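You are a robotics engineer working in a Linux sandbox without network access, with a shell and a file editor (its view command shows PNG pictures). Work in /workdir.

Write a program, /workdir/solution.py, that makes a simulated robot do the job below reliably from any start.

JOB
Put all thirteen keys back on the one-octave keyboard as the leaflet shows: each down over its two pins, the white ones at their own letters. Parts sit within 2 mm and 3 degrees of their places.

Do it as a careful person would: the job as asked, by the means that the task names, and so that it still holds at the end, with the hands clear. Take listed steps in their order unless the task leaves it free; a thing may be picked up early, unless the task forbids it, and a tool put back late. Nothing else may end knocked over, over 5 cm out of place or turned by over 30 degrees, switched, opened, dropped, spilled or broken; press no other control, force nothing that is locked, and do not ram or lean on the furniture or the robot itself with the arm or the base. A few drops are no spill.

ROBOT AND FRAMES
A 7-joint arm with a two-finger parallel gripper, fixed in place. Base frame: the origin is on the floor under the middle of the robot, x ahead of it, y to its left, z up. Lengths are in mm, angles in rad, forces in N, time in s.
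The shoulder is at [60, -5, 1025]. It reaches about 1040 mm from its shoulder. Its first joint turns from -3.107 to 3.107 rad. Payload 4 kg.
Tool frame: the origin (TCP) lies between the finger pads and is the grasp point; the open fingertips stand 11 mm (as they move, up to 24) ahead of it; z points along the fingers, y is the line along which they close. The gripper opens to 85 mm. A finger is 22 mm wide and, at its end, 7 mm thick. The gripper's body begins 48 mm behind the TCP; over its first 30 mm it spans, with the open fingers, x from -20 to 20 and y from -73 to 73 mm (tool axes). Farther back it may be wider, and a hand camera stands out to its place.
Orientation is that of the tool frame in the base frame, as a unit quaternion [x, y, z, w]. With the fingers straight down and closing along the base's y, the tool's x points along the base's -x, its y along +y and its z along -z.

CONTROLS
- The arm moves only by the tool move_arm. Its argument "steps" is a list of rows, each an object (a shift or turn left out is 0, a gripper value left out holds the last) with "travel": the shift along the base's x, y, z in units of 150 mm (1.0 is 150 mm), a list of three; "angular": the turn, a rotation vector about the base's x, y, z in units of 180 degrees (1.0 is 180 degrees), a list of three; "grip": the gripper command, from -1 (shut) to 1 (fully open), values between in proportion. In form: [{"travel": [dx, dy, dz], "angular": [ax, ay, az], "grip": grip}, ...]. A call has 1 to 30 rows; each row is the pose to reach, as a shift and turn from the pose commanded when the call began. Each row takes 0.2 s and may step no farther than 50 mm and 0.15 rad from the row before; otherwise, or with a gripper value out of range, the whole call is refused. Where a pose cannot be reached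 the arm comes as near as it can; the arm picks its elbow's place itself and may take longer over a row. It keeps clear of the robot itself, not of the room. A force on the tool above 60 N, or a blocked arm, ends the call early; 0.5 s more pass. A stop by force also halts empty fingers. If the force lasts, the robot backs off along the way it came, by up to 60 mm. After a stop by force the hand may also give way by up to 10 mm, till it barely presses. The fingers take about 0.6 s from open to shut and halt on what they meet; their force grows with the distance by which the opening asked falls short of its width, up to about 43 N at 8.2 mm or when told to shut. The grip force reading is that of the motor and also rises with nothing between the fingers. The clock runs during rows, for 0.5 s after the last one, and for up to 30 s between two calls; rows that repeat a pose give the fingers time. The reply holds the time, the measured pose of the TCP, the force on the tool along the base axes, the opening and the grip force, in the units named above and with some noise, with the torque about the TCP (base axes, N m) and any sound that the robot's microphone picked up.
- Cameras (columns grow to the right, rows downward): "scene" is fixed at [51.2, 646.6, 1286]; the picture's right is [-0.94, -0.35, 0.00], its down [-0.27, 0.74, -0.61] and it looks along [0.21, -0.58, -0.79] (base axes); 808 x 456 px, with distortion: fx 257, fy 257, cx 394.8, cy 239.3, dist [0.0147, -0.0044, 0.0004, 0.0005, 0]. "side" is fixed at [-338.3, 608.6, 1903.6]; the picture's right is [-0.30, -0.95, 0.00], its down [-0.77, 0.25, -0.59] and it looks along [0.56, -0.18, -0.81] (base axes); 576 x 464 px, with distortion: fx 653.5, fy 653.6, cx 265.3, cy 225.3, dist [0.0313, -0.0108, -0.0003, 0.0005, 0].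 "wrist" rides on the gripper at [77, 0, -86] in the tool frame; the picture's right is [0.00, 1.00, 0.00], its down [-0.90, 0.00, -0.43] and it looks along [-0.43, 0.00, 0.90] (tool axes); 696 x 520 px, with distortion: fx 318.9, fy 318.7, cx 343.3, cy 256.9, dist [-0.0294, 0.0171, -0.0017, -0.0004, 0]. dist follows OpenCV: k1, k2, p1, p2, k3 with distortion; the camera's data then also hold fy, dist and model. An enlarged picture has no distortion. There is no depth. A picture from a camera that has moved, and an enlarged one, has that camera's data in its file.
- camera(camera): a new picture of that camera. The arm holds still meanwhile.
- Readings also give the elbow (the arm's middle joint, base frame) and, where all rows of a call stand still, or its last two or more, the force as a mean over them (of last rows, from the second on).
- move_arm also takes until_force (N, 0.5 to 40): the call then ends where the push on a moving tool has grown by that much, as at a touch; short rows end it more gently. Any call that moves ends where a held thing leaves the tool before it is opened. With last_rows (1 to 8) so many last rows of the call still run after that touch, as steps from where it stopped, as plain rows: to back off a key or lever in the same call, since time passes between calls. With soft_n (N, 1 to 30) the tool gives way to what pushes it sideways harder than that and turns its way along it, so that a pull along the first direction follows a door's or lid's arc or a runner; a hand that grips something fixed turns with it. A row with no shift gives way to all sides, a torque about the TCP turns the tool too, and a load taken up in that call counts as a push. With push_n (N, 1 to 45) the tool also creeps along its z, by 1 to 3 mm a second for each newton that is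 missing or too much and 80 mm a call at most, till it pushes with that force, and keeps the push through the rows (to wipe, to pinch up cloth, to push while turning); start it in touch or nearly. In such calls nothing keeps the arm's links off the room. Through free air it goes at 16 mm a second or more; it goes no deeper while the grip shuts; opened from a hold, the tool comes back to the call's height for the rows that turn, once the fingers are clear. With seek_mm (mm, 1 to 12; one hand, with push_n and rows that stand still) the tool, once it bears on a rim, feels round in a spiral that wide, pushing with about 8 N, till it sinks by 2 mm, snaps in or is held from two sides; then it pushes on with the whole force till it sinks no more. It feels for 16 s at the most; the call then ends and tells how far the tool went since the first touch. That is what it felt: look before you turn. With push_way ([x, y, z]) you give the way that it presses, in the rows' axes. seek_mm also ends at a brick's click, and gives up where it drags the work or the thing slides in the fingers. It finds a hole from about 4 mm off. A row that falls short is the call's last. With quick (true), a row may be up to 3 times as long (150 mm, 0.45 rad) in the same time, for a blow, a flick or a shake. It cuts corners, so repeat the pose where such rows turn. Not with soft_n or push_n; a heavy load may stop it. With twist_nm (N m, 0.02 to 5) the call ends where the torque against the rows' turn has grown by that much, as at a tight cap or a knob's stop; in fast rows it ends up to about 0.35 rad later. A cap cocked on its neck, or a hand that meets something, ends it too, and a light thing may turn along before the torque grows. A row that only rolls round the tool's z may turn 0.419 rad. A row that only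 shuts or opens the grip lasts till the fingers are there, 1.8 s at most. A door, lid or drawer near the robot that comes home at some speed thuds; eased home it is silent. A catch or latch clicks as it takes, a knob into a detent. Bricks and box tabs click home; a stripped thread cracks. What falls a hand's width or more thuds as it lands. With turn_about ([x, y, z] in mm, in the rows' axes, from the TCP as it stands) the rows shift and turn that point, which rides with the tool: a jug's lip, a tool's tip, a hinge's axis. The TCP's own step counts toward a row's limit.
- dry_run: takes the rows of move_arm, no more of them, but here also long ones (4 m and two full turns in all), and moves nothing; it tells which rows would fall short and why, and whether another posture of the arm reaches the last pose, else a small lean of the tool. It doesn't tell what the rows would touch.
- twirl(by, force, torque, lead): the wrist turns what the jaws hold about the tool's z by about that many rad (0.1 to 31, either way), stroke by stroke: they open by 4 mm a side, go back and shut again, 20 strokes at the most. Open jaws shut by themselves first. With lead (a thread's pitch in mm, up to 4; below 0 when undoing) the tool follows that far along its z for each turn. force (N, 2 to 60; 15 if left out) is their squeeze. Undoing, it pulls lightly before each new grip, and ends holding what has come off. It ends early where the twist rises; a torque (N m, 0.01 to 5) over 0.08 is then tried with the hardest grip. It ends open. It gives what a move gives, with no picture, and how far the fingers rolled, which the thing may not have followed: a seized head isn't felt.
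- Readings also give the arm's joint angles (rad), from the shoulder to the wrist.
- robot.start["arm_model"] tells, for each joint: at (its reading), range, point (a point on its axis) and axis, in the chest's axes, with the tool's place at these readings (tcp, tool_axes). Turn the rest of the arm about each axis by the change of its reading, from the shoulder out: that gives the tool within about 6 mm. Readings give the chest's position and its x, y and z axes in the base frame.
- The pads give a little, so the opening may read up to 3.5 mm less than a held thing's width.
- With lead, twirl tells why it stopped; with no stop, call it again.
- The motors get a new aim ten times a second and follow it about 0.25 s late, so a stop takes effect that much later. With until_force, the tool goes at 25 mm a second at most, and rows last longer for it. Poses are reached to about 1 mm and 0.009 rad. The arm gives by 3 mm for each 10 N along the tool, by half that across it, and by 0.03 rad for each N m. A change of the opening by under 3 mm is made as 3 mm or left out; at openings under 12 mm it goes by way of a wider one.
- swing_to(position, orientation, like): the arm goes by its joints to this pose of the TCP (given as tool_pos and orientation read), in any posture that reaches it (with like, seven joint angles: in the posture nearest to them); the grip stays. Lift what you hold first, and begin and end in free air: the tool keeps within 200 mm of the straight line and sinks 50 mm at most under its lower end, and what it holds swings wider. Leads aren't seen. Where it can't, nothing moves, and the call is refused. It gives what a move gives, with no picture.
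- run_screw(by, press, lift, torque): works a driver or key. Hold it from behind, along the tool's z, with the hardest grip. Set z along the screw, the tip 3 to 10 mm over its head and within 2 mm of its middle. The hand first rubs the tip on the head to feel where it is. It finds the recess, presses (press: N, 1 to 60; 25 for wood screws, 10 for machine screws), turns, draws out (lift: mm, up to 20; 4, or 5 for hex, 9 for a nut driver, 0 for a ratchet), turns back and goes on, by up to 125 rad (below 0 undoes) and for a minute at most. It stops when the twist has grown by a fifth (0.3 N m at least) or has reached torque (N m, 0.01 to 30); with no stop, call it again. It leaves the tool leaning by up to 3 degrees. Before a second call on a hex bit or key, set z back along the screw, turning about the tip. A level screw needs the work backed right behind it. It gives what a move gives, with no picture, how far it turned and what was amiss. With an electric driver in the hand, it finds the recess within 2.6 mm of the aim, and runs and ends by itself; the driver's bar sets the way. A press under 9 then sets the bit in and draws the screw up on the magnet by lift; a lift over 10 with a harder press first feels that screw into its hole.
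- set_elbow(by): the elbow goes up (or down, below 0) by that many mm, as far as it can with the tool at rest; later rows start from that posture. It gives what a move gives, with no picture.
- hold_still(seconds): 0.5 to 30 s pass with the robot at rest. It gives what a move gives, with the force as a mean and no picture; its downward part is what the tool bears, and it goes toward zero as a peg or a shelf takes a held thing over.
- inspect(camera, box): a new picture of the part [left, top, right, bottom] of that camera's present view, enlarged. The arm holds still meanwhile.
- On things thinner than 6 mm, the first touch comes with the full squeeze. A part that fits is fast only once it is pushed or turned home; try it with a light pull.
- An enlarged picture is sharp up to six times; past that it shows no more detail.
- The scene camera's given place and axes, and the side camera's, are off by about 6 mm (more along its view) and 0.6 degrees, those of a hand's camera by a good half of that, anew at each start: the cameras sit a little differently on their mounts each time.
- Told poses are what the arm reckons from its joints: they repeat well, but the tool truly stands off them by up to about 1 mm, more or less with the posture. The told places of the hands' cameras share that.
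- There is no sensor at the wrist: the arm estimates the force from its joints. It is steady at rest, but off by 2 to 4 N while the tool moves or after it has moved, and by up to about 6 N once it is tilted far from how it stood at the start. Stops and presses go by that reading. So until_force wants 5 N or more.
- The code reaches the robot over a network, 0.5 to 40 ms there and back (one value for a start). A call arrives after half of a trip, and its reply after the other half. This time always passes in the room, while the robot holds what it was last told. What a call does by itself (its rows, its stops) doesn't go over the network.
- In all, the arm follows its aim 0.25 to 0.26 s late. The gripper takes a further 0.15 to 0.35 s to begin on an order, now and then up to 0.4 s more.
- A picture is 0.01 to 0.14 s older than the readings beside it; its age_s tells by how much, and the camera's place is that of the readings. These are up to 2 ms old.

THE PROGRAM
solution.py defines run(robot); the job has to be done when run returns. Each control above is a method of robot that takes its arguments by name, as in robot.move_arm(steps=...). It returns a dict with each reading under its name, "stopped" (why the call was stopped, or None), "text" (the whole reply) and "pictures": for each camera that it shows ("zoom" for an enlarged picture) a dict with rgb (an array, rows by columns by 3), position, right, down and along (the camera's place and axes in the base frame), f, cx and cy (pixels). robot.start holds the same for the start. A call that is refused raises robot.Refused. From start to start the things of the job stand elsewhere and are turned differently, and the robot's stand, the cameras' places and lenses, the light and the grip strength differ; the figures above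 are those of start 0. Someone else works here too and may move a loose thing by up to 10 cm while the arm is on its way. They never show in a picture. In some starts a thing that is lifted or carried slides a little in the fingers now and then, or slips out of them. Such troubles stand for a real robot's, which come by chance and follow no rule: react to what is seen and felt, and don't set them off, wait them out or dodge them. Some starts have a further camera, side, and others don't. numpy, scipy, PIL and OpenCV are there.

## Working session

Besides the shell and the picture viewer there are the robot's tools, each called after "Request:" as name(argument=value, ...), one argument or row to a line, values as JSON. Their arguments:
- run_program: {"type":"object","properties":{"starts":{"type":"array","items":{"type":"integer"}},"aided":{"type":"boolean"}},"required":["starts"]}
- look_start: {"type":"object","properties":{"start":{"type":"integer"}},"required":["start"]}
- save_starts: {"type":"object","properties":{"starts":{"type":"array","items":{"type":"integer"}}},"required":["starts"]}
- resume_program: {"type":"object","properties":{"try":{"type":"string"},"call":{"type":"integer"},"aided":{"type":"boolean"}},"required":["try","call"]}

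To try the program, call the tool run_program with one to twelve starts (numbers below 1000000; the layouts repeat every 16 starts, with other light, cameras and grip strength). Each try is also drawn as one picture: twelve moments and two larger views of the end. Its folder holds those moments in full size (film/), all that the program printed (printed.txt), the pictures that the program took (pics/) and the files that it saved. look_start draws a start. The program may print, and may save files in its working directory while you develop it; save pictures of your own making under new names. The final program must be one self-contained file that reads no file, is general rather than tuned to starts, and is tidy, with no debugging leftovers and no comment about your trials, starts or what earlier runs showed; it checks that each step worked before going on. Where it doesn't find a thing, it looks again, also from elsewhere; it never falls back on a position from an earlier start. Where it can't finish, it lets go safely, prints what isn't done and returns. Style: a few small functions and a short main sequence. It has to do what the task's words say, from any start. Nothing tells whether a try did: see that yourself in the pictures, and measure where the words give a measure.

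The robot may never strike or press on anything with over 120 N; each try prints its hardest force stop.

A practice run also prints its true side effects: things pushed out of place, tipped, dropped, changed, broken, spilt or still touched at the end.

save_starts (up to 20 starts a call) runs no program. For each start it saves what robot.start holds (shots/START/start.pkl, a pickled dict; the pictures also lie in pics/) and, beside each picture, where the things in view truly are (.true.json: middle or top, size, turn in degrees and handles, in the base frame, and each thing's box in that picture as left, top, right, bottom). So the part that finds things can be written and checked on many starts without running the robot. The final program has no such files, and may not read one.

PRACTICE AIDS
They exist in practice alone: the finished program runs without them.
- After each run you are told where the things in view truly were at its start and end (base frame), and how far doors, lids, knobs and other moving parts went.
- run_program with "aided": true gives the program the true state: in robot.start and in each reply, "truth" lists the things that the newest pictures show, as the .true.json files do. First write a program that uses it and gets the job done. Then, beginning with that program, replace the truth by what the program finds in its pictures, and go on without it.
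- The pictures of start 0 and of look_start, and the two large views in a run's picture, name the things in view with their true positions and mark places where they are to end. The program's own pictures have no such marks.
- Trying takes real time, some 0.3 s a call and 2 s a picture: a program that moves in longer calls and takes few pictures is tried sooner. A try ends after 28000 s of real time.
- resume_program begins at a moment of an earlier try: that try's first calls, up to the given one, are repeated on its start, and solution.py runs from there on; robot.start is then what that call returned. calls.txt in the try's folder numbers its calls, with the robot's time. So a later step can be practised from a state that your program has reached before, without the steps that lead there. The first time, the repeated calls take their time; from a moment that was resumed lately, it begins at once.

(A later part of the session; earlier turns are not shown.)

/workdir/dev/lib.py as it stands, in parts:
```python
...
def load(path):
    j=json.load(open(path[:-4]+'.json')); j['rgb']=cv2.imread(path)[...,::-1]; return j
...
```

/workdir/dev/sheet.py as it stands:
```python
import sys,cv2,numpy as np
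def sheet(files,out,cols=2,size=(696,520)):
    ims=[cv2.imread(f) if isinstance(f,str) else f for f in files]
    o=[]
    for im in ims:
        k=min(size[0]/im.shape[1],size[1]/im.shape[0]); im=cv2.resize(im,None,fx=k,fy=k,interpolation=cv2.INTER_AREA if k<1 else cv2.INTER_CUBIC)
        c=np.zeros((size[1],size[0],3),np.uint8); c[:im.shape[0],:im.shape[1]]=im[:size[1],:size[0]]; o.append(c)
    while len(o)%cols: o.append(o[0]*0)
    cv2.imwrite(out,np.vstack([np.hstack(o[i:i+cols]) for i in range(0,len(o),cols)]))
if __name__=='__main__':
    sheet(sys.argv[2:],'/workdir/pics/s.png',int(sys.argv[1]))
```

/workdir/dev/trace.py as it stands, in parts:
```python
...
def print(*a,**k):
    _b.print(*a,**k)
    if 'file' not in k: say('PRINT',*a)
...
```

```bash
cd /workdir; cat src/e_job.py; cat dev/trace.py dev/rec.py
```

```text
# ---------------------------------------------------------------- handling a key

RELEASE = 7.0  # how much the fingers open to let go
ON_PINS = 9.0  # at this height over its seat a key has both pins in its holes


def quarter_turn(up):
    """The roll about a key's length that brings its top round to the face nearest that direction."""
    return np.pi / 2 * np.round(np.arctan2(up[0], up[2]) / (np.pi / 2))


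def grasp(key, roll, along, depth, slanted=False):
    """The tool pose that holds a key from the face at that roll, and the key's width there."""
    face = pose(turn=roll * Y)
    width, _, height = 2 * HALF[key.note] @ abs(face[:3, :3])
    tips = pose((0, along, height / 2 - min(depth, height - 2.5)))
    if slanted:
        tips = tips @ pose(7.8 * Z, -np.pi / 4 * X) @ pose(turn=np.pi * Z)
    return key.at @ face @ tips @ pose(tip_ahead(width) * Z) @ FROM_ABOVE, width


def plan_grasp(bench, key):
    """The tool pose, the key's width and the opening for the best grasp that there is room for.

    A key that is not upright is taken at a slant, so that it can be stood on its end and then taken from its top.
    """
    arm, standing = bench.arm, key.at[2, 1] > 0.9
    roll = 0 if standing else quarter_turn(key.at[2, :3])
    # F and high C have a neighbour right beside them, which leaves no room for a deep grip.
    middle, depth = (0, 15) if key.note in BLACKS else (16, 6.5 if key.note in ("F", "high C") else 11)
    grasps = [grasp(key, roll, middle + along, deep) for deep, along
              in product((depth, min(depth, 8), 5), (0, 8, -8, 16, -20, 0.5 * HALF[key.note][1] + 6)) if not standing]
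    slanted = grasp(key, roll, middle, 20, slanted=True)
    at_hand = slanted[0][:3, 2] @ arm.outward(key.at[:3, 3]) > 0 and abs(slanted[0][2, 1]) < 0.15
    if standing or roll and at_hand and key.at[2, 3] < bench.mat + 18:
        grasps.insert(0, slanted)
    plans = [(arm.leaned(tool), width, width + gap) for (tool, width), gap in product(grasps, (14, 6))]
    return max(plans, key=lambda plan: min(bench.room(plan[0], plan[2]), 1))


def approach(bench, key):
    """Hovers over a key until a close picture confirms what it is and how it lies."""
    arm = bench.arm
    for _ in range(3):
        bench.travel(plan_grasp(bench, key)[0] @ pose(-50 * Z))
        notes = WHITES if key.note in WHITES and key.at[2, 2] > 0.8 else [key.note]
        seen = bench.recognise(arm.look(key.points), [Key(note, key.at) for note in notes])
        if seen.score < 0.45:
            raise Trouble("it is no longer where it was seen")
        if seen.note != key.note:
            bench.loose = [other for other in bench.loose if other.note != seen.note] + [seen]
            raise Trouble(f"the key taken for it is the {seen.note}")
        key, change = seen, abs(seen.points - key.points).max()
        if change < 5:
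            break
    return key


def pick_up(bench, key):
    arm = bench.arm
    bench.loose.remove(key)
    bench.lost = key.at
    key = approach(bench, key)
    tool, width, opening = plan_grasp(bench, key)
    arm.grip(opening)
    if not (arm.move(tool @ pose(-28 * Z)) and arm.move(tool, 3, until_force=10)) and offset(tool, arm.tool)[2] < -3:
        raise Trouble("the fingers met something on the way down")
    arm.grip(0)
    # The pads centre the key and bring two of its faces in line with them.
    at = inv(arm.tool) @ key.at
    across = max((*at[:3, :3].T, *-at[:3, :3].T), key=lambda axis: axis[1])
    at = turn_about(20 * Z, swing(across, Y)) @ at
    held = Key(key.note, arm.tool @ pose(-at[1, 3] * Y) @ at)
    if abs(arm.opening - width) > 3 or fit_key([arm.look(held.points)], held, 4, between_pads(at)).score < 0.35:
        raise Trouble("the fingers did not close on it as planned")
    arm.load = held.seen_from(arm.tool)


def between_pads(at):
    """The freedom of a key at that pose in the tool frame: it may slide on the pads and turn between them."""
    across = abs(at[1, :3]) > 0.7
    return np.r_[np.where(across, 0.4, 6), np.where(across, 0.1, 0.004)]


def check_load(arm):
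    """Measures how the key sits in the fingers, where it may have slid."""
    note, tool, at = arm.load.note, arm.tool, arm.load.at
    view = arm.look(apply(tool, arm.load.points))
    slides = [pose((shift, 0, 0)) @ turn_about(20 * Z, turn * Y) for shift, turn in product((0, -12, 12), (0, -0.25, 0.25))]
    keys = [fit_key([view], Key(note, tool @ slide @ at), 6, between_pads(at)) for slide in slides]
    key = keys[0] if keys[0].score > best(keys).score - 0.08 else best(keys)
    if key.score > 0.35:
        arm.load = key.seen_from(tool)
    return key.score > 0.35


def let_go(arm):
    arm.load = None
    arm.grip(arm.opening + RELEASE)
    arm.move(arm.leaned(arm.aim @ pose(-45 * Z)), 10)
    arm.grip(WIDE_OPEN)


def set_down(bench):
    """Puts the held key on a free place of the mat, a step nearer to lying upright."""
    arm, note = bench.arm, bench.arm.load.note
    roll, slanted = quarter_turn(-arm.load.at[2, :3]), arm.load.at[2, 1] < -0.55

    def target(place):
        if roll and slanted:
            facing = pose(place[:3, 3], (bearing(arm.outward(place[:3, 3])) - np.pi / 2) * Z)
            at = facing @ pose(turn=np.pi / 2 * X) @ pose(turn=-roll / 2 * Y)
        else:
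            at = place @ pose(turn=(np.pi if roll or slanted else 0) * Z) @ pose(turn=-roll * Y)
        return Key(note, pose((bench.mat - Key(note, at).points[:, 2].min()) * Z) @ at)

    def merit(key):
        room = min(distances(key.points, bench.solids(key.at, pins=True)[1:]).min(), 30)
        return room + min(bench.room(arm.holding_at(key.at), 45), 8) - abs(norm(key.at[:3, 3] - arm.shoulder) - 640) / 20

    key = max(map(target, bench.places), key=merit)
    bench.travel(arm.holding_at(pose(35 * Z) @ key.at))
    check_load(arm)
    arm.move(arm.leaned(arm.holding_at(pose(-0.5 * Z) @ key.at)), 2.5, until_force=8)
    bench.loose.append(Key(note, arm.tool @ arm.load.at))
    let_go(arm)


def lower_onto_pins(bench, note):
    arm = bench.arm
    clear_of_neighbour = 0.4 * X * (note in WHITES)
    for nudge in (0 * X, 0 * X, 0.8 * X, -0.8 * X, 1.2 * Y, -1.2 * Y):
        # Held here, both ends of the key stand out against the keyboard.
        bench.travel(arm.holding_at(bench.seat(note).at @ pose((0, 14, 42))))
        if not bench.chassis_in_place(arm.look()):
            continue
        if not check_load(arm):
            raise Trouble("it cannot be made out in the fingers")
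        home = arm.holding_at(bench.seat(note).at @ pose(clear_of_neighbour + nudge))
        free = [h for h in np.arange(0.5, ON_PINS - 0.5, 0.5) if bench.room(pose(h * Z) @ home, arm.opening + RELEASE) > 0.3]
        if not free or not arm.reaches(home):
            raise Trouble("it has to be gripped anew")
        if arm.move(pose(22 * Z) @ home, 5, until_force=10):
            arm.move(pose(free[0] * Z) @ home, 2, until_force=10)
        if arm.tool[2, 3] - home[2, 3] < ON_PINS:
            bench.lost = bench.seat(note).at
            return let_go(arm)
    raise Trouble("it does not go onto its pins")


def press_home(bench, note):
    """Presses a key down between its pins; true if its top is then felt at the right height."""
    arm = bench.arm
    tool, _ = grasp(bench.seat(note), 0, 5, 0)
    bench.travel(pose(25 * Z) @ tool)
    arm.grip(0)
    arm.move(arm.leaned(pose(-6 * Z) @ tool), 2, until_force=8)
    height = arm.tool[2, 3] - tool[2, 3]
    arm.move(arm.leaned(pose(35 * Z) @ tool))
    arm.grip(WIDE_OPEN)
    return abs(height) < 1.5


def look_at_seat(bench, note):
    """Whether a key is seen over its seat, and whether all the way down."""
    seat = bench.seat(note)
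    others = moved(MARKS.solids, bench.chassis) + [s for one in bench.seated if one != note for s in bench.seat(one).solids]
    key = fit_key([bench.arm.look(seat.points)], seat, 2.5, (0.2, 0.2, 3, 0.03, 0.01, 0.005), others)
    there = key.score > 0.45
    return there, there and abs(key.points - seat.points).max() < 1.8


def view_keyboard(bench, note):
    """A picture of the whole keyboard that shows that note's key from aside."""
    for _ in range(3):
        bench.travel(bench.chassis @ pose((-65 * np.sign(TAIL_X[note]), -10, 140)) @ FROM_ABOVE)
        view = bench.arm.look()
        if bench.chassis_in_place(view):
            return view
    raise Trouble("the keyboard cannot be made out")


def check_seated(bench, note):
    view = view_keyboard(bench, note)
    there, down = look_at_seat(bench, note)
    if not (down or there and press_home(bench, note)):
        raise Trouble("it did not come down in its seat")
    bench.seated.append(note)
    bench.earlier, bench.lost = view, None


def free_the_hand(bench):
    """Sets down what is held, or notes where it fell, and backs away with open fingers."""
    arm = bench.arm
    if arm.load and arm.opening > 6:
        with suppress(Trouble):
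            return set_down(bench)
    if arm.load:
        bench.lost, arm.load = arm.tool, None
        if arm.opening > 6:
            arm.move(pose((bench.mat - arm.tool[2, 3]) * Z) @ arm.aim, 3, until_force=8)
    let_go(arm)


# ---------------------------------------------------------------- the job

def put_back(bench, note):
    """Works on one note until its key is seen in its seat."""
    for _ in range(14):
        try:
            key = bench.find(note)
            if key is None:
                print(f"{note}: no key for it is to be seen")
                return
            pick_up(bench, key)
            if bench.arm.load.at[2, 2] > -0.85:
                set_down(bench)
                continue
            lower_onto_pins(bench, note)
            return check_seated(bench, note)
        except Trouble as trouble:
            print(f"{note}: {trouble}")
            free_the_hand(bench)


def get_bearings(bench):
    for _ in range(3):
        bench.find_chassis(bench.arm.robot.start["pictures"].values())
        if bench.calibrate():
            return bench.survey()
    raise Trouble("the pictures of the chassis do not agree")


def run(robot):
    bench = Bench(Arm(robot))
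    try:
        get_bearings(bench)
        for note in WHITES + BLACKS:
            put_back(bench, note)
        bench.travel(bench.arm.over(bench.chassis[:3, 3], 300))
    except (Trouble, robot.Refused) as trouble:
        print(f"Stopped: {trouble}")
        free_the_hand(bench)
    left = [note for note in NOTES if note not in bench.seated]
    print(f"Not done: {', '.join(left)}" if left else "All thirteen keys are in their seats.")

# ---- development tracing and injected drops
import time as _time, builtins as _b
DEG=np.array([1,1,1,57.3,57.3,57.3])
def brief(at): return f"{at[:3,3].round(1)} yaw {np.degrees(wrap(bearing(at[:3,1])-np.pi/2)):.1f} pitch {np.degrees(np.arcsin(np.clip(at[2,1],-1,1))):.1f} roll {np.degrees(np.arctan2(-at[2,0],at[2,2])):.1f}"
def kb(k): return 'None' if k is None else f'{k.note} {k.score:.2f} {brief(k.at)}'
def print(*a,**k):
    _b.print(*a,**k)
    if 'file' not in k: say('PRINT',*a)
def _wrap(owner,name,after=None,before=None):
    f=owner[name] if isinstance(owner,dict) else getattr(owner,name)
    def g(*a,**k):
        c=before(*a,**k) if before else None
        r=f(*a,**k)
        if after: after(r,c,*a,**k)
        return r
    owner.__setitem__(name,g) if isinstance(owner,dict) else setattr(owner,name,g)
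G=globals()
def _state(b): return dict(chassis=b.chassis,seated=list(b.seated),loose=[(k.note,k.at) for k in b.loose])
_wrap(Bench,'sight_chassis',lambda r,c,*a,**k: say('sight',round(r[1],2),brief(r[0])))
_wrap(Bench,'calibrate',lambda r,c,b: (say('mount',r,b.arm.camera.at[:3,3],brief(b.chassis)),REC.note(mount=b.arm.camera.at,chassis=b.chassis)))
_wrap(G,'least_squares',lambda r,c,*a,**k: say('rms',r.fun.std().round(2),r.fun[-3:]/3,r.x[3:6]*57.3))
def _rec(r,c,b,view,guesses):
    if view.f>340: say('  recognise',len(guesses),kb(r)); REC.note(note=r.note,seen=r.at,state=_state(b),guess=guesses[0].at)
_wrap(Bench,'recognise',_rec)
_wrap(Bench,'add',lambda r,c,b,k: say('add',kb(k)))
_wrap(Bench,'scan',lambda r,c,b,v,spots,*a: say(' scan',len(spots),a[0][0],len(a[1]),f'{_time.process_time()-c:.1f}s'),lambda b,*a: (REC.note(state=_state(b)),_time.process_time())[1])
_wrap(Bench,'chassis_in_place',lambda r,c,b,v: say(' chassis',r,round(LAST['fit'][1],2),offset(c,b.chassis)*DEG),lambda b,v: b.chassis)
LAST={}
_wrap(G,'fit',lambda r,c,*a,**k: LAST.update(fit=r))
def _fk(r,c,views,guess,*a,**k):
    LAST.update(key=r,guess=guess)
    if len(views)>1: say('  second',kb(r)); REC.note(note=r.note,seen=r.at)
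_wrap(G,'fit_key',_fk)
_wrap(G,'approach',lambda r,c,b,k: say('hover',kb(r)))
_wrap(G,'pick_up',lambda r,c,b,k: (say('picked',b.arm.opening,b.arm.state['finger_force'],round(LAST['key'].score,2),offset(LAST['guess'].at,LAST['key'].at)*DEG),REC.note(note=k.note,seen=LAST['key'].at)))
_wrap(G,'check_load',lambda r,c,arm: (say('held',arm.load.note,r,round(arm.load.score,2),offset(c,arm.load.at)*DEG),REC.note(note=arm.load.note,seen=arm.tool@arm.load.at,held=c)),lambda arm: arm.load.at)
_wrap(G,'look_at_seat',lambda r,c,b,n: (say('placed',n,*map(bool,r),round(LAST['key'].score,2),offset(LAST['guess'].at,LAST['key'].at)*DEG),REC.note(note=n,seen=LAST['key'].at,state=_state(b),seatcheck=1)))
_wrap(G,'press_home',lambda r,c,b,n: say('PRESS',n,r))
_wrap(G,'set_down',lambda r,c,b: say('SETDOWN',kb(b.loose[-1]),np.array(b.arm.state['joint angles'])))
_wrap(G,'let_go',None,lambda arm: arm.load and say(' let go',brief(arm.tool@arm.load.at)))
if DROPS:
    _lower=lower_onto_pins; _done=set()
    def lower_onto_pins(bench,note):
        arm=bench.arm; rng=np.random.default_rng(int(abs(arm.tool[:3,3].sum())*10))
        if note not in _done and rng.random()<DROPS:
            _done.add(note); t=min(rng.uniform(-.1,1.15),1); goal=arm.leaned(arm.holding_at(bench.seat(note).at@pose((0,14,42))))
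            arm.move(arm.leaned(pose((goal[2,3]-arm.aim[2,3])*Z)@arm.aim))
            path=arm.path(goal,35)[:28]; k=max(int(t*len(path))-1,0)
            rows=[{"travel":((at[:3,3]-arm.aim[:3,3])/150).tolist(),"angular":(arm.aim[:3,:3]@offset(arm.aim,at)[3:]/np.pi).tolist()} for at in path[:k+3]]
            rows[k]['grip']=-.2
            say('INJECT',note,round(t,2)); arm.state=arm.robot.move_arm(steps=rows+[dict(rows[-1],grip=-.2)]*2) if len(rows)<29 else arm.robot.move_arm(steps=rows)
            arm.aim,arm.readings=arm.tool,0; bench.lost,arm.load=arm.tool,None
            raise Trouble('injected drop')
        _done.add(note)
        return _lower(bench,note)


# ---- development recorder
import pickle as _pickle
np.set_printoptions(precision=2,suppress=True,linewidth=200)
class _Rec:
    def __init__(s,r):
        s._r=r; s.start=r.start; s.Refused=r.Refused; s.n=0; s.f=open('rec.pkl','wb'); s._put('start',{},r.start)
    def _put(s,name,kw,out):
        o=dict(out); o['pictures']={c:dict(p,rgb=cv2.imencode('.png',np.ascontiguousarray(p['rgb']))[1]) for c,p in out.get('pictures',{}).items()}
        _pickle.dump((name,kw,o),s.f); s.f.flush()
    def note(s,**kw): s._put('note',kw,{})
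    def __getattr__(s,name):
        def call(**kw):
            out=getattr(s._r,name)(**kw); s.n+=1; s._put(name,kw,out)
            extra=[l for l in out['text'].split('\n') if l.split(':')[0] not in ('clock','tool_pos','orientation','ft_force','moment','gripper_width','finger_force','joint angles','elbow',"joints allow a turn about the tool's z of",'chest position','chest axes')]
            extra=[l for l in extra if 'mean' not in l]
            if name!='inspect' and (extra or out['stopped']): say('   #',name,extra or out['stopped'])
            return out
        return call
def say(*a):
    with open('log.txt','a') as f: print(f'[{REC.n}]',*a,file=f)
_run=run
def run(robot):
    global REC
    REC=_Rec(robot); _run(REC)
```

```bash
cd /workdir; ls runs/010_start105; grep -n "placed high C" runs/010_start105/log.txt; awk '/placed high C/{f=1} f' runs/010_start105/log.txt | cut -c1-230 | head -90
```

```text
calls.txt
film
film.png
log.txt
pics
printed.txt
rec.pkl
solution.py
202:[361] placed high C True True 0.79 [-0.02 -0.13  0.13 -0.23  0.09  0.13]
[361] placed high C True True 0.79 [-0.02 -0.13  0.13 -0.23  0.09  0.13]
[362]    # move_arm ['out of reach, approached as far as the arm can: row 13 (row 13: joint 7 at its end (1 is at the shoulder); short by 3.0 mm and 0.035 rad)']
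[363]   recognise 1 C# 0.31 [668.1 373.4 766.2] yaw -45.1 pitch 0.5 roll -8.0
[363] PRINT C#: it is no longer where it was seen
[369]   recognise 8 A# 1.00 [672.3 367.8 761.4] yaw -44.9 pitch -1.0 roll -0.4
[369] add A# 1.00 [672.3 367.8 761.4] yaw -44.9 pitch -1.0 roll -0.4
[369]  scan 24 C# 4 2.4s
[371]   recognise 1 A# 0.82 [672.8 368.2 762.4] yaw -44.8 pitch 0.2 roll -0.4
[371] hover A# 0.82 [672.8 368.2 762.4] yaw -44.8 pitch 0.2 roll -0.4
[373]    # move_arm ['out of reach, approached as far as the arm can: row 1 (row 1: joint 7 at its end (1 is at the shoulder); short by 10.0 mm and 0.017 rad)']
[373] PRINT C#: the fingers met something on the way down
[379]   recognise 8 A# 1.00 [672.4 367.5 762.1] yaw -44.9 pitch -1.1 roll -0.4
[379] add A# 1.00 [672.4 367.5 762.1] yaw -44.9 pitch -1.1 roll -0.4
[379]  scan 24 C# 4 2.8s
[380]    # move_arm ['out of reach, approached as far as the arm can: row 5 (row 5: joint 7 at its end (1 is at the shoulder); short by 8.0 mm and 0.017 rad)']
[380] PRINT C#: the arm was held up on its way
[382]    # move_arm ['out of reach, approached as far as the arm can: row 3 (row 3: joint 7 at its end (1 is at the shoulder); short by 9.0 mm and 0.0 rad)']
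[386]   recognise 8 A# 1.00 [672.8 367.7 762. ] yaw -45.0 pitch -1.0 roll -0.3
[386] add A# 1.00 [672.8 367.7 762. ] yaw -45.0 pitch -1.0 roll -0.3
[386]  scan 25 C# 4 2.9s
[387]    # move_arm ['out of reach, approached as far as the arm can: row 5 (row 5: joint 7 at its end (1 is at the shoulder); short by 10.0 mm and 0.017 rad)']
[387] PRINT C#: the arm was held up on its way
[389]    # move_arm ['out of reach, approached as far as the arm can: row 3 (row 3: joint 7 at its end (1 is at the shoulder); short by 9.0 mm and 0.0 rad)']
[393]   recognise 8 A# 1.00 [672.9 366.9 761.9] yaw -44.9 pitch -1.2 roll -0.4
[393] add A# 1.00 [672.9 366.9 761.9] yaw -44.9 pitch -1.2 roll -0.4
[393]  scan 24 C# 4 2.6s
[394]    # move_arm ['out of reach, approached as far as the arm can: row 5 (row 5: joint 7 at its end (1 is at the shoulder); short by 10.0 mm and 0.017 rad)']
[394] PRINT C#: the arm was held up on its way
[400]   recognise 8 A# 1.00 [672.3 367.4 762. ] yaw -44.9 pitch -1.1 roll -0.1
[400] add A# 1.00 [672.3 367.4 762. ] yaw -44.9 pitch -1.1 roll -0.1
[400]  scan 24 C# 4 2.7s
[401]    # move_arm ['out of reach, approached as far as the arm can: row 5 (row 5: joint 7 at its end (1 is at the shoulder); short by 10.0 mm and 0.017 rad)']
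[401] PRINT C#: the arm was held up on its way
[407]   recognise 8 A# 1.00 [672.7 367.3 761.9] yaw -44.9 pitch -1.2 roll -0.2
[407] add A# 1.00 [672.7 367.3 761.9] yaw -44.9 pitch -1.2 roll -0.2
[407]  scan 24 C# 4 2.6s
[408]    # move_arm ['out of reach, approached as far as the arm can: row 5 (row 5: joint 7 at its end (1 is at the shoulder); short by 11.0 mm and 0.017 rad)']
[408] PRINT C#: the arm was held up on its way
[410]    # move_arm ['out of reach, approached as far as the arm can: row 3 (row 3: joint 7 at its end (1 is at the shoulder); short by 9.0 mm and 0.0 rad)']
[414]   recognise 8 A# 0.63 [556.2 453.  792.3] yaw -141.7 pitch 0.3 roll -90.7
[415]   recognise 8 A# 0.54 [557.4 402.8 799.9] yaw -53.3 pitch 4.0 roll 10.4
[416]   recognise 8 A# 0.63 [604.2 392.4 792.8] yaw 128.1 pitch 0.5 roll -177.3
[417]   recognise 8 A# 1.00 [672.7 367.4 762.1] yaw -45.0 pitch -1.2 roll -0.1
[417] add A# 1.00 [672.7 367.4 762.1] yaw -45.0 pitch -1.2 roll -0.1
[417]  scan 26 C# 4 3.5s
[418]    # move_arm ['out of reach, approached as far as the arm can: row 5 (row 5: joint 7 at its end (1 is at the shoulder); short by 9.0 mm and 0.017 rad)']
[418] PRINT C#: the arm was held up on its way
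[420]    # move_arm ['out of reach, approached as far as the arm can: row 3 (row 3: joint 7 at its end (1 is at the shoulder); short by 9.0 mm and 0.0 rad)']
[424]   recognise 8 A# 1.00 [672.1 368.  761.8] yaw -44.8 pitch -1.1 roll -0.4
[424] add A# 1.00 [672.1 368.  761.8] yaw -44.8 pitch -1.1 roll -0.4
[424]  scan 25 C# 4 2.9s
[425]    # move_arm ['out of reach, approached as far as the arm can: row 5 (row 5: joint 7 at its end (1 is at the shoulder); short by 8.0 mm and 0.017 rad)']
[425] PRINT C#: the arm was held up on its way
[427]    # move_arm ['out of reach, approached as far as the arm can: row 3 (row 3: joint 7 at its end (1 is at the shoulder); short by 9.0 mm and 0.0 rad)']
[431]   recognise 8 A# 1.00 [672.3 367.8 762.1] yaw -45.2 pitch -1.0 roll 2.1
[431] add A# 1.00 [672.3 367.8 762.1] yaw -45.2 pitch -1.0 roll 2.1
[431]  scan 26 C# 4 2.8s
[432]    # move_arm ['out of reach, approached as far as the arm can: row 5 (row 5: joint 7 at its end (1 is at the shoulder); short by 13.0 mm and 0.035 rad)']
[432] PRINT C#: the arm was held up on its way
[434]    # move_arm ['out of reach, approached as far as the arm can: row 3 (row 3: joint 7 at its end (1 is at the shoulder); short by 10.0 mm and 0.017 rad)']
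[438]   recognise 8 A# 1.00 [672.5 367.9 762.2] yaw -45.0 pitch -1.0 roll 0.3
[438] add A# 1.00 [672.5 367.9 762.2] yaw -45.0 pitch -1.0 roll 0.3
[438]  scan 24 C# 4 2.7s
[439]    # move_arm ['out of reach, approached as far as the arm can: row 5 (row 5: joint 7 at its end (1 is at the shoulder); short by 10.0 mm and 0.017 rad)']
[439] PRINT C#: the arm was held up on its way
[441]    # move_arm ['out of reach, approached as far as the arm can: row 3 (row 3: joint 7 at its end (1 is at the shoulder); short by 10.0 mm and 0.0 rad)']
[445]   recognise 8 A# 1.00 [672.4 367.2 762. ] yaw -44.9 pitch -1.2 roll -0.2
[445] add A# 1.00 [672.4 367.2 762. ] yaw -44.9 pitch -1.2 roll -0.2
[445]  scan 26 C# 4 2.6s
[446]    # move_arm ['out of reach, approached as far as the arm can: row 5 (row 5: joint 7 at its end (1 is at the shoulder); short by 8.0 mm and 0.017 rad)']
[446] PRINT C#: the arm was held up on its way
[448]    # move_arm ['out of reach, approached as far as the arm can: row 3 (row 3: joint 7 at its end (1 is at the shoulder); short by 10.0 mm and 0.0 rad)']
[452]   recognise 8 A# 1.00 [672.5 367.8 762.1] yaw -45.1 pitch -1.1 roll 0.3
[452] add A# 1.00 [672.5 367.8 762.1] yaw -45.1 pitch -1.1 roll 0.3
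[452]  scan 24 C# 4 2.3s
[453]    # move_arm ['out of reach, approached as far as the arm can: row 5 (row 5: joint 7 at its end (1 is at the shoulder); short by 10.0 mm and 0.017 rad)']
[453] PRINT C#: the arm was held up on its way
[455]    # move_arm ['out of reach, approached as far as the arm can: row 3 (row 3: joint 7 at its end (1 is at the shoulder); short by 10.0 mm and 0.0 rad)']
[459]   recognise 8 A# 1.00 [672.8 367.4 762.1] yaw -45.0 pitch -1.1 roll -0.4
[459] add A# 1.00 [672.8 367.4 762.1] yaw -45.0 pitch -1.1 roll -0.4
[459]  scan 23 C# 4 2.3s
[460]    # move_arm ['out of reach, approached as far as the arm can: row 5 (row 5: joint 7 at its end (1 is at the shoulder); short by 8.0 mm and 0.017 rad)']
[460] PRINT C#: the arm was held up on its way
[462]    # move_arm ['out of reach, approached as far as the arm can: row 3 (row 3: joint 7 at its end (1 is at the shoulder); short by 10.0 mm and 0.0 rad)']
[466]   recognise 8 A# 0.52 [551.2 411.1 795.1] yaw 129.3 pitch 4.2 roll 98.4
[467]   recognise 8 A# 0.57 [555.7 453.  793. ] yaw -141.9 pitch 0.9 roll 103.6
[468]   recognise 8 A# 0.67 [523.2 424.5 803.3] yaw 36.2 pitch 6.2 roll -179.1
[469]   recognise 8 A# 0.63 [603.9 392.2 792.8] yaw 128.0 pitch 0.3 roll -177.3
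[470]   recognise 8 A# 1.00 [672.5 367.  762.1] yaw -44.9 pitch -1.1 roll -0.4
[470] add A# 1.00 [672.5 367.  762.1] yaw -44.9 pitch -1.1 roll -0.4
```

```bash
cd /workdir; cat dev/lib.py dev/show.py tr.py; grep "add " runs/010_start105/log.txt | head -14
```

```text
import glob,json,pickle,sys,time
exec(''.join(open(f).read() for f in sorted(glob.glob('/workdir/src/[a-y]_*.py'))))
sys.path[:0]=['/workdir','/workdir/dev']
from sheet import sheet
np.set_printoptions(precision=2,suppress=True,linewidth=200)
def load(path):
    j=json.load(open(path[:-4]+'.json')); j['rgb']=cv2.imread(path)[...,::-1]; return j
def draw(view,items,k=2,gain=1):
    im=cv2.resize((view.rgb[...,::-1]*gain).clip(0,255).astype(np.uint8),None,fx=k,fy=k,interpolation=cv2.INTER_CUBIC)
    for it in items:
        shape,at=it[:2]; e=shape.edges; eye=apply(inv(at),view.at[:3,3]); s=unit(eye-e['at'])
        P=apply(at,e['at']+unit(np.cross(e['along'],s))*e['radius'][:,None])
        ok=view.shows(P,moved(shape.solids,at)+list(it[3] if len(it)>3 else []))&((e['faces']*s[:,None]).sum(2)>0.03).any(1)
        for u in view.pixels(P[ok]): cv2.circle(im,tuple(((u*k+(k-1)/2)*16).astype(int)),8*k,(255,0,255),-1,cv2.LINE_AA,4)
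        if len(it)>2: cv2.putText(im,it[2],tuple((view.pixels(at[:3,3])*k).astype(int)),0,.35*k,(0,255,255),1,cv2.LINE_AA)
    return im
def off(a,b): return offset(a,b)*[1,1,1,57.3,57.3,57.3]
def records(run):
    f=open(glob.glob(f'/workdir/runs/{run}/rec.pkl')[0],'rb'); out=[]
    while True:
        try: n,kw,o=pickle.load(f)
        except Exception: return out
        for p in o['pictures'].values(): p['rgb']=cv2.imdecode(p['rgb'],1)
        out.append((n,kw,o))
def toolof(st): return pose(st['tool_pos'],Rotation.from_quat(st['orientation']).as_rotvec())
def shots(run):
    out=[]; i=-1; mount=None; ch=None
    for n,kw,o in records(run):
        if n=='note':
            if 'mount' in kw: mount=kw['mount']; ch=kw['chassis']
            else: out[-1].update(kw)
            continue
        i+=1
        if 'tool_pos' in o: st=o
        if n=='start': mount=inv(toolof(st))@View(o['pictures']['wrist']).at if 'wrist' in o['pictures'] else None
        if n=='inspect': out.append(dict(pic=o['pictures']['zoom'],tool=toolof(st),w=st['gripper_width'],truth=o.get('truth'),call=i,mount=mount,ch=ch))
    return out
def viewof(s): return View(s['pic'],s['tool']@s['mount'],moved(gripper_solids(s['w']),s['tool']))
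from lib import *
# usage: show.py cols run:call,call ...
ims=[]
for a in sys.argv[2:]:
    run,calls=a.split(':'); S={s['call']:s for s in shots(run)}
    for c in calls.split(','):
        s=S[min(S,key=lambda k:abs(k-int(c)))]; v=viewof(s); it=[]
        for k in ('seen','placed'):
            if k in s and s[k] is not None: it.append((SHAPE[s['note']],s[k]))
        v.rgb=255*(v.rgb/255)**0.7
        im=draw(v,it,1); cv2.putText(im,f"{run}:{s['call']}",(5,15),0,.5,(0,255,255),1); ims.append(im)
sheet(ims,'/workdir/pics/s.png',int(sys.argv[1]),(620,462))
import json,glob,sys,pickle
def truth(s):
    out={}
    for f in glob.glob(f'shots/{s}/pics/*.true.json'):
        for t in json.load(open(f))['things']:
            out[(t['name'],tuple(t.get('centre',t.get('top',[]))))]=t
    return sorted(out.values(),key=lambda t:(t['name'],t['centre'][1]))
if __name__=='__main__':
  for s in sys.argv[1:]:
    st=pickle.load(open(f'shots/{s}/start.pkl','rb'))
    print('==',s,st['tool_pos'],list(st['pictures']),st['pictures']['scene']['position'], st['pictures']['wrist']['f'], st['pictures']['wrist']['rgb'].shape)
    for t in truth(s): print('  ',t['name'][:8],[int(x) for x in t['centre']],[int(x) for x in t['size']],t['yaw'],t['tilt'],t['foot_top_z'], [k for k in t if k not in('name','centre','size','yaw','tilt','foot_top_z','box')] or '')
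[15] add high C 0.97 [555.4 274.1 754.5] yaw -45.1 pitch 0.6 roll 0.1
[16] add C 0.96 [589.2 240.3 755.2] yaw -44.8 pitch -0.4 roll -0.2
[18] add A 0.99 [630.  199.7 755.1] yaw -44.9 pitch -0.2 roll 3.7
[19] add E 0.97 [669.7 160.2 755.3] yaw -44.9 pitch -0.3 roll -3.8
[20] add C# 0.96 [672.  368.3 760.6] yaw -44.9 pitch 0.1 roll -0.5
[21] add D# 0.89 [718.3 322.2 760.9] yaw -44.8 pitch 0.0 roll -1.5
[43] add D 1.00 [280.3 549.7 755.1] yaw -44.9 pitch 0.1 roll -0.9
[44] add B 0.85 [246.6 583.4 754.9] yaw -44.8 pitch -0.1 roll 4.4
[45] add G 0.92 [315.9 514.3 755.4] yaw -44.9 pitch -0.1 roll -0.3
[46] add F 0.92 [202.9 626.8 755. ] yaw -44.8 pitch -0.4 roll 0.0
[47] add F# 0.89 [421.8 619.5 760.8] yaw -44.9 pitch 0.2 roll 0.3
[48] add G# 0.89 [379.  661.9 760.9] yaw -45.0 pitch 0.2 roll 1.4
[60] add A# 0.63 [290.  739.8 761.6] yaw -86.2 pitch 0.1 roll 3.0
[99] add D 0.94 [354.1 510.4 765.6] yaw -63.4 pitch -7.2 roll 6.1
```

```bash
cd /workdir/dev; cat > joints.py <<'E'
import pickle,sys,glob,numpy as np
np.set_printoptions(precision=2,suppress=True,linewidth=200)
f=open(f'/workdir/runs/{sys.argv[1]}/rec.pkl','rb'); a,b=int(sys.argv[2]),int(sys.argv[3]); i=-1
from scipy.spatial.transform import Rotation
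while True:
    try: n,kw,o=pickle.load(f)
    except Exception: break
    if n=='note': continue
    i+=1
    if n=='start' and a==0: print(o['arm_model']['range'])
    if a<=i<=b and 'tool_pos' in o:
        R=Rotation.from_quat(o['orientation']).as_matrix()
        print(i,n,len(kw.get('steps',[])),np.array(o['tool_pos']),'x',R[:,0],'z',R[:,2],np.array(o['joint angles']),o['gripper_width'],np.array(o['ft_force']))
    if i>b: break
E
python3 joints.py 010_start105 0 0; python3 joints.py 010_start105 355 382; cd ..; python3 tr.py 9
```

```text
[[-3.05433, 3.05433], [-2.19911, 2.19911], [-3.05433, 3.05433], [0.03491, 2.53073], [-3.05433, 3.05433], [-2.04204, 2.04204], [-3.05433, 3.05433]]
0 start 0 [ 471.4  270.5 1010.2] x [-1.  0. -0.] z [ 0.  0. -1.] [ 0.43  0.48 -0.24  1.36  0.11  1.31  2.47] 85.1 [0. 0. 0.]
355 move_arm 9 [416.9 363.2 809.2] x [ 0.62 -0.78 -0.07] z [-0.04  0.05 -1.  ] [ 0.12  1.3  -1.48  1.59 -1.87 -1.42  0.56] 22.4 [-0.6 -2.4  0.6]
356 move_arm 3 [416.  362.9 809.1] x [ 0.62 -0.79 -0.06] z [-0.04  0.05 -1.  ] [ 0.12  1.3  -1.47  1.58 -1.87 -1.42  0.56] 29.4 [ 0.4 -2.  -0.2]
357 move_arm 6 [418.3 361.3 854.4] x [ 0.62 -0.78 -0.06] z [-0.04  0.05 -1.  ] [ 0.11  1.24 -1.52  1.54 -1.94 -1.49  0.6 ] 29.4 [-2.7 -1.5 -0.4]
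358 move_arm 3 [418.3 361.3 854.5] x [ 0.62 -0.79 -0.06] z [-0.04  0.05 -1.  ] [ 0.11  1.24 -1.52  1.54 -1.94 -1.49  0.6 ] 85.1 [-2.5 -1.6 -0.3]
359 move_arm 6 [527.5 461.7 886.3] x [ 0.62 -0.79  0.  ] z [ 0. -0. -1.] [ 0.46  1.27 -1.43  0.77 -1.88 -1.68  1.01] 85.1 [-0.5 -2.4 -0.3]
362 move_arm 14 [668.  368.8 835.4] x [0.73 0.69 0.03] z [ 0.03  0.01 -1.  ] [ 0.37  1.45 -1.74  0.47 -1.46 -1.73  3.06] 85.1 [-1.5 -1.2 -0.2]
364 move_arm 3 [667.9 369.1 835. ] x [0.73 0.69 0.02] z [ 0.03  0.01 -1.  ] [ 0.37  1.45 -1.74  0.47 -1.46 -1.73  3.06] 85.1 [-2.2 -1.6 -0.4]
365 move_arm 6 [666.  368.2 880.2] x [0.73 0.69 0.04] z [ 0.04  0.02 -1.  ] [ 0.37  1.39 -1.74  0.46 -1.48 -1.77  3.06] 85.1 [-0.8 -2.   0.4]
366 move_arm 3 [666.1 368.1 880. ] x [0.73 0.69 0.04] z [ 0.04  0.02 -1.  ] [ 0.37  1.39 -1.74  0.46 -1.48 -1.77  3.07] 85.1 [-1.3 -2.2  0.4]
367 move_arm 5 [620.5 340.5 985.4] x [0.84 0.49 0.24] z [ 0.2   0.13 -0.97] [ 0.11  1.25 -1.84  1.03 -1.57 -1.76  2.5 ] 85.1 [-2.1 -1.   1.6]
370 move_arm 6 [669.  366.8 835.1] x [0.72 0.7  0.03] z [ 0.03  0.01 -1.  ] [ 0.36  1.46 -1.77  0.49 -1.43 -1.74  3.06] 85.1 [-0.8 -1.7  0.2]
372 move_arm 3 [669.2 367.2 835.7] x [0.72 0.69 0.03] z [ 0.03  0.01 -1.  ] [ 0.36  1.46 -1.77  0.49 -1.43 -1.74  3.06] 25.9 [-1.1 -2.5 -0.2]
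373 move_arm 2 [669.9 365.9 824.9] x [0.72 0.69 0.02] z [ 0.02  0.01 -1.  ] [ 0.36  1.47 -1.76  0.48 -1.43 -1.73  3.06] 25.9 [ 0.1 -1.7 -0.5]
374 move_arm 3 [669.9 365.8 824.9] x [0.72 0.69 0.02] z [ 0.02  0.01 -1.  ] [ 0.36  1.47 -1.76  0.48 -1.43 -1.73  3.06] 32.6 [ 0.  -1.7 -0.5]
375 move_arm 6 [668.2 364.9 869.8] x [0.72 0.69 0.04] z [ 0.04  0.01 -1.  ] [ 0.36  1.41 -1.77  0.48 -1.45 -1.77  3.06] 32.6 [-0.8 -3.2  0.8]
376 move_arm 3 [668.1 364.9 869.7] x [0.72 0.69 0.04] z [ 0.04  0.01 -1.  ] [ 0.36  1.41 -1.76  0.48 -1.45 -1.77  3.06] 85.1 [-0.7 -3.3  0.8]
377 move_arm 5 [622.7 339.6 986. ] x [0.83 0.51 0.24] z [ 0.2   0.12 -0.97] [ 0.12  1.27 -1.87  1.02 -1.54 -1.78  2.53] 85.1 [-0.3 -2.1 -0.9]
380 move_arm 6 [668.4 365.6 843.2] x [0.71 0.7  0.04] z [ 0.04  0.01 -1.  ] [ 0.34  1.44 -1.7   0.52 -1.5  -1.72  3.05] 85.1 [-1.5 -0.6  1.9]
381 move_arm 3 [668.2 365.7 843.4] x [0.71 0.7  0.04] z [ 0.04  0.01 -1.  ] [ 0.34  1.44 -1.7   0.53 -1.5  -1.72  3.05] 85.1 [-1.6 -0.6  1.8]
382 move_arm 6 [667.  364.6 860.9] x [0.72 0.69 0.04] z [ 0.04  0.01 -1.  ] [ 0.35  1.41 -1.71  0.51 -1.51 -1.74  3.05] 85.1 [-0.4 -0.9 -1.4]
== 9 [314.2, 314.5, 1078.1] ['scene', 'wrist', 'side'] [ 223.9 -496.1 1289.2] 318.9 (520, 696, 3)
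   black ke [718, 322, 761] [12, 88, 30] -45.0 0 [746.0, 776.0] 
   black ke [672, 368, 761] [12, 88, 30] -45.0 0 [746.0, 776.0] 
   black ke [421, 619, 761] [12, 88, 30] -45.0 0 [746.0, 776.0] 
   black ke [379, 662, 761] [12, 88, 30] -45.0 0 [746.0, 776.0] 
   black ke [289, 739, 761] [12, 88, 30] -86.0 0 [746.0, 776.0] 
   keyboard [482, 414, 764] [250, 184, 36] -142.0 0 [746.0, 782.0] 
   white ke [666, 164, 755] [23, 140, 18] -45.0 0 [746.0, 764.0] 
   white ke [629, 201, 755] [22, 140, 18] -45.0 0 [746.0, 764.0] 
   white ke [593, 238, 755] [22, 140, 18] -45.0 0 [746.0, 764.0] 
   white ke [556, 274, 755] [23, 140, 18] -45.0 0 [746.0, 764.0] 
   white ke [317, 513, 755] [22, 140, 18] -45.0 0 [746.0, 764.0] 
   white ke [280, 550, 755] [22, 140, 18] -45.0 0 [746.0, 764.0] 
   white ke [243, 587, 755] [23, 140, 18] -45.0 0 [746.0, 764.0] 
   white ke [206, 624, 755] [22, 140, 18] -45.0 0 [746.0, 764.0] 
   work mat [482, 440, 743] [720, 310, 6] -45.0 0 [740.0, 746.0] 
```

```bash
cd /workdir; grep "add " runs/010_start122/log.txt | head -14; awk '/placed high C/{f=1} f' runs/010_start122/log.txt | cut -c1-200 | head -70; python3 tr.py 10
```

```text
[15] add C 0.97 [624.3 205.7 755.6] yaw -44.8 pitch -0.4 roll 4.0
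[16] add high C 0.97 [591.  238.8 755.2] yaw -44.9 pitch 0.2 roll 0.0
[17] add A 1.00 [666.3 163.9 755.5] yaw -44.8 pitch 0.2 roll -2.9
[18] add E 0.99 [735.5 105.5 755.6] yaw -161.8 pitch 0.1 roll 1.4
[19] add C# 0.86 [707.5 333.4 760.7] yaw -44.8 pitch 0.1 roll -0.3
[20] add D# 0.95 [753.4 287.1 761.8] yaw -44.8 pitch -0.2 roll 0.5
[33] add D 0.98 [315.7 514.1 755.7] yaw -44.8 pitch 0.4 roll 0.2
[34] add B 0.95 [282.4 547.2 755.4] yaw -44.8 pitch -0.0 roll -0.1
[35] add G 0.95 [351.5 478.6 755.6] yaw -44.8 pitch 0.1 roll -0.5
[37] add F# 0.93 [414.2 626.2 761.5] yaw -45.0 pitch -0.1 roll 1.1
[38] add G# 0.97 [371.9 668.2 761.4] yaw -44.7 pitch -0.1 roll -1.7
[40] add F# 0.78 [456.8 583.7 761.8] yaw -44.8 pitch -0.2 roll -0.4
[43] add F 0.93 [237.1 591.2 755.3] yaw -44.8 pitch -0.1 roll 0.0
[73] add C 0.93 [455.1 470.8 781.1] yaw -21.6 pitch 4.2 roll -58.5
[315] placed high C True True 0.87 [ 0.04  0.12  0.44  0.06  0.48 -0.28]
[317]   recognise 1 F# 0.68 [457.  584.6 762.3] yaw -44.9 pitch 0.3 roll 0.2
[317] hover F# 0.68 [457.  584.6 762.3] yaw -44.9 pitch 0.3 roll 0.2
[322] picked 11.5 31.0 0.75 [ 0.25 -1.49 -1.87 -1.63  0.05  0.17]
[323] INJECT C# 1
[324] PRINT C#: injected drop
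[330]   recognise 16 A# 0.79 [507.3 461.8 805.6] yaw -44.8 pitch 0.9 roll 175.7
[331]   recognise 16 A# 0.49 [409.2 652.6 790.1] yaw 43.7 pitch -2.8 roll 178.2
[332]   recognise 16 A# 0.57 [487.8 453.4 798.6] yaw 133.3 pitch 10.3 roll -92.9
[332]  scan 5 C# 8 2.0s
[334]   second A# 0.56 [507.2 461.  801. ] yaw -45.0 pitch -0.1 roll 176.2
[334] add A# 0.56 [507.2 461.  801. ] yaw -45.0 pitch -0.1 roll 176.2
[336]   recognise 1 A# 0.89 [518.9 473.6 804.3] yaw -44.8 pitch 1.4 roll -179.2
[338]   recognise 1 A# 0.70 [520.2 470.6 800.8] yaw -44.9 pitch 1.2 roll -179.9
[338] hover A# 0.70 [520.2 470.6 800.8] yaw -44.9 pitch 1.2 roll -179.9
[341]    # move_arm ["stopped in row 11: the force on the tool changed by as much as was asked; the commanded pose now lies on the row's line, as far along as the tool got"]
[341] PRINT C#: the fingers met something on the way down
[347]   recognise 16 A# 0.79 [513.2 468.8 804.1] yaw 135.7 pitch -4.9 roll -178.5
[348]   recognise 16 A# 0.47 [488.1 433.7 792.8] yaw 133.3 pitch 7.2 roll 93.5
[348]  scan 4 C# 8 1.6s
[350]   second A# 0.43 [512.3 467.7 799.9] yaw 135.1 pitch -0.5 roll -179.4
[352]   second A# 0.29 [487.4 431.6 789.9] yaw 133.1 pitch 7.8 roll 97.2
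[355]   recognise 8 A# 0.56 [506.5 456.7 798.3] yaw -45.1 pitch 15.3 roll -179.8
[356]   recognise 8 A# 0.98 [530.7 429.3 785.9] yaw -45.3 pitch -2.4 roll -173.1
[356] add A# 0.98 [530.7 429.3 785.9] yaw -45.3 pitch -2.4 roll -173.1
[356]  scan 24 C# 4 2.8s
[358]   recognise 1 A# 0.00 [530.7 429.3 785.9] yaw -45.3 pitch -2.4 roll -173.1
[358] PRINT C#: it is no longer where it was seen
[364]   recognise 16 A# 0.74 [505.8 460.7 805.5] yaw -44.8 pitch 1.7 roll 175.0
[364]  scan 5 C# 8 1.2s
[366]   second A# 0.49 [507.4 462.  800.6] yaw -44.8 pitch -0.3 roll 176.3
[369]   recognise 8 A# 0.62 [533.8 427.3 791.5] yaw 134.8 pitch -10.3 roll -178.3
[370]   recognise 8 A# 0.73 [548.5 407.7 796.4] yaw -46.0 pitch -13.9 roll 178.6
[371]   recognise 8 A# 0.69 [493.2 469.9 789.7] yaw 135.1 pitch -0.6 roll -94.9
[372]   recognise 8 A# 0.00 [422.9 385.6 761.2] yaw 45.2 pitch 0.0 roll -0.0
[373]   recognise 8 A# 0.24 [547.5 568.6 761.1] yaw 45.3 pitch 0.2 roll 179.8
[374]   recognise 8 A# 0.38 [563.5 522.7 761.1] yaw 45.1 pitch -0.0 roll 179.7
[374]  scan 22 C# 4 2.9s
[376]   second A# 0.67 [547.8 408.5 799.3] yaw -44.7 pitch -0.4 roll -178.2
[376] add A# 0.67 [547.8 408.5 799.3] yaw -44.7 pitch -0.4 roll -178.2
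[378]   recognise 1 A# 0.67 [557.4 412.6 803. ] yaw -45.4 pitch -5.7 roll -177.6
[380]   recognise 1 A# 0.54 [558.5 410.9 812.1] yaw -45.1 pitch 0.5 roll -178.8
[382]   recognise 1 A# 0.79 [562.8 413.2 818.5] yaw -44.8 pitch -4.5 roll 173.3
[382] hover A# 0.79 [562.8 413.2 818.5] yaw -44.8 pitch -4.5 roll 173.3
[386] PRINT C#: the fingers did not close on it as planned
[392]   recognise 16 A# 0.81 [513.6 469.1 805.7] yaw 135.9 pitch -6.5 roll -178.0
[392] add A# 0.81 [513.6 469.1 805.7] yaw 135.9 pitch -6.5 roll -178.0
[392]  scan 5 C# 8 1.6s
[394]   recognise 1 A# 0.86 [504.2 456.9 804.2] yaw 135.2 pitch -5.3 roll 179.9
[396]   recognise 1 A# 0.71 [498.4 449.3 808.4] yaw 135.3 pitch -12.3 roll 179.7
[398]   recognise 1 A# 0.72 [496.9 447.5 801.7] yaw 134.5 pitch -11.7 roll 179.8
[398] hover A# 0.72 [496.9 447.5 801.7] yaw 134.5 pitch -11.7 roll 179.8
[401]    # move_arm ["stopped in row 11: the force on the tool changed by as much as was asked; the commanded pose now lies on the row's line, as far along as the tool got"]
[401] PRINT C#: the fingers met something on the way down
[407]   recognise 16 A# 0.89 [514.5 471.  806.5] yaw 135.3 pitch -1.6 roll 179.8
[407] add A# 0.89 [514.5 471.  806.5] yaw 135.3 pitch -1.6 roll 179.8
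[407]  scan 5 C# 8 1.2s
[409]   recognise 1 A# 0.67 [508.7 460.  805. ] yaw 135.0 pitch -2.5 roll 180.0
[411]   recognise 1 A# 0.63 [510.5 461.4 797.1] yaw 134.7 pitch -4.3 roll -179.6
[413]   recognise 1 A# 0.65 [510.9 462.2 794.3] yaw 134.7 pitch -5.3 roll -179.7
[413] hover A# 0.65 [510.9 462.2 794.3] yaw 134.7 pitch -5.3 roll -179.7
[416]    # move_arm ["stopped in row 9: the force on the tool changed by as much as was asked; the commanded pose now lies on the row's line, as far along as the tool got"]
[416] PRINT C#: the fingers met something on the way down
[422]   recognise 16 A# 0.97 [514.7 470.9 806.5] yaw -44.7 pitch 1.7 roll 179.3
[422] add A# 0.97 [514.7 470.9 806.5] yaw -44.7 pitch 1.7 roll 179.3
[422]  scan 5 C# 8 1.2s
[424]   recognise 1 A# 0.72 [521.2 473.3 806.1] yaw -44.9 pitch 2.0 roll -179.8
[426]   recognise 1 A# 0.69 [520.5 470.9 801.2] yaw -44.9 pitch -1.2 roll -179.8
[428]   recognise 1 A# 0.73 [520.1 470.2 797.4] yaw -45.0 pitch -0.7 roll -179.6
[428] hover A# 0.73 [520.1 470.2 797.4] yaw -45.0 pitch -0.7 roll -179.6
== 10 [283.4, 362.0, 1051.0] ['scene', 'wrist', 'side'] [ 219.5  648.  1445.2] 318.9 (520, 696, 3)
   black ke [754, 287, 761] [12, 88, 30] -45.0 0 [746.0, 776.0] 
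   black ke [708, 333, 761] [12, 88, 30] -45.0 0 [746.0, 776.0] 
   black ke [457, 584, 761] [12, 88, 30] -45.0 0 [746.0, 776.0] 
   black ke [414, 626, 761] [12, 88, 30] -45.0 0 [746.0, 776.0] 
   black ke [372, 669, 761] [12, 88, 30] -45.0 0 [746.0, 776.0] 
   keyboard [530, 417, 764] [250, 184, 36] -45.0 0 [746.0, 782.0] 
   white ke [739, 107, 755] [23, 140, 18] -162.0 0 [746.0, 764.0] 
   white ke [665, 165, 755] [22, 140, 18] -45.0 0 [746.0, 764.0] 
   white ke [628, 202, 755] [22, 140, 18] -45.0 0 [746.0, 764.0] 
   white ke [591, 239, 755] [23, 140, 18] -45.0 0 [746.0, 764.0] 
   white ke [352, 478, 755] [22, 140, 18] -45.0 0 [746.0, 764.0] 
   white ke [315, 515, 755] [22, 140, 18] -45.0 0 [746.0, 764.0] 
   white ke [279, 552, 755] [23, 140, 18] -45.0 0 [746.0, 764.0] 
   white ke [242, 588, 755] [22, 140, 18] -45.0 0 [746.0, 764.0] 
   work mat [518, 404, 743] [720, 310, 6] -45.0 0 [740.0, 746.0] 
```

```bash
cd /workdir/dev; python3 show.py 3 010_start122:314,329,330,334,336,356 && echo ok
```

```text
ok
```

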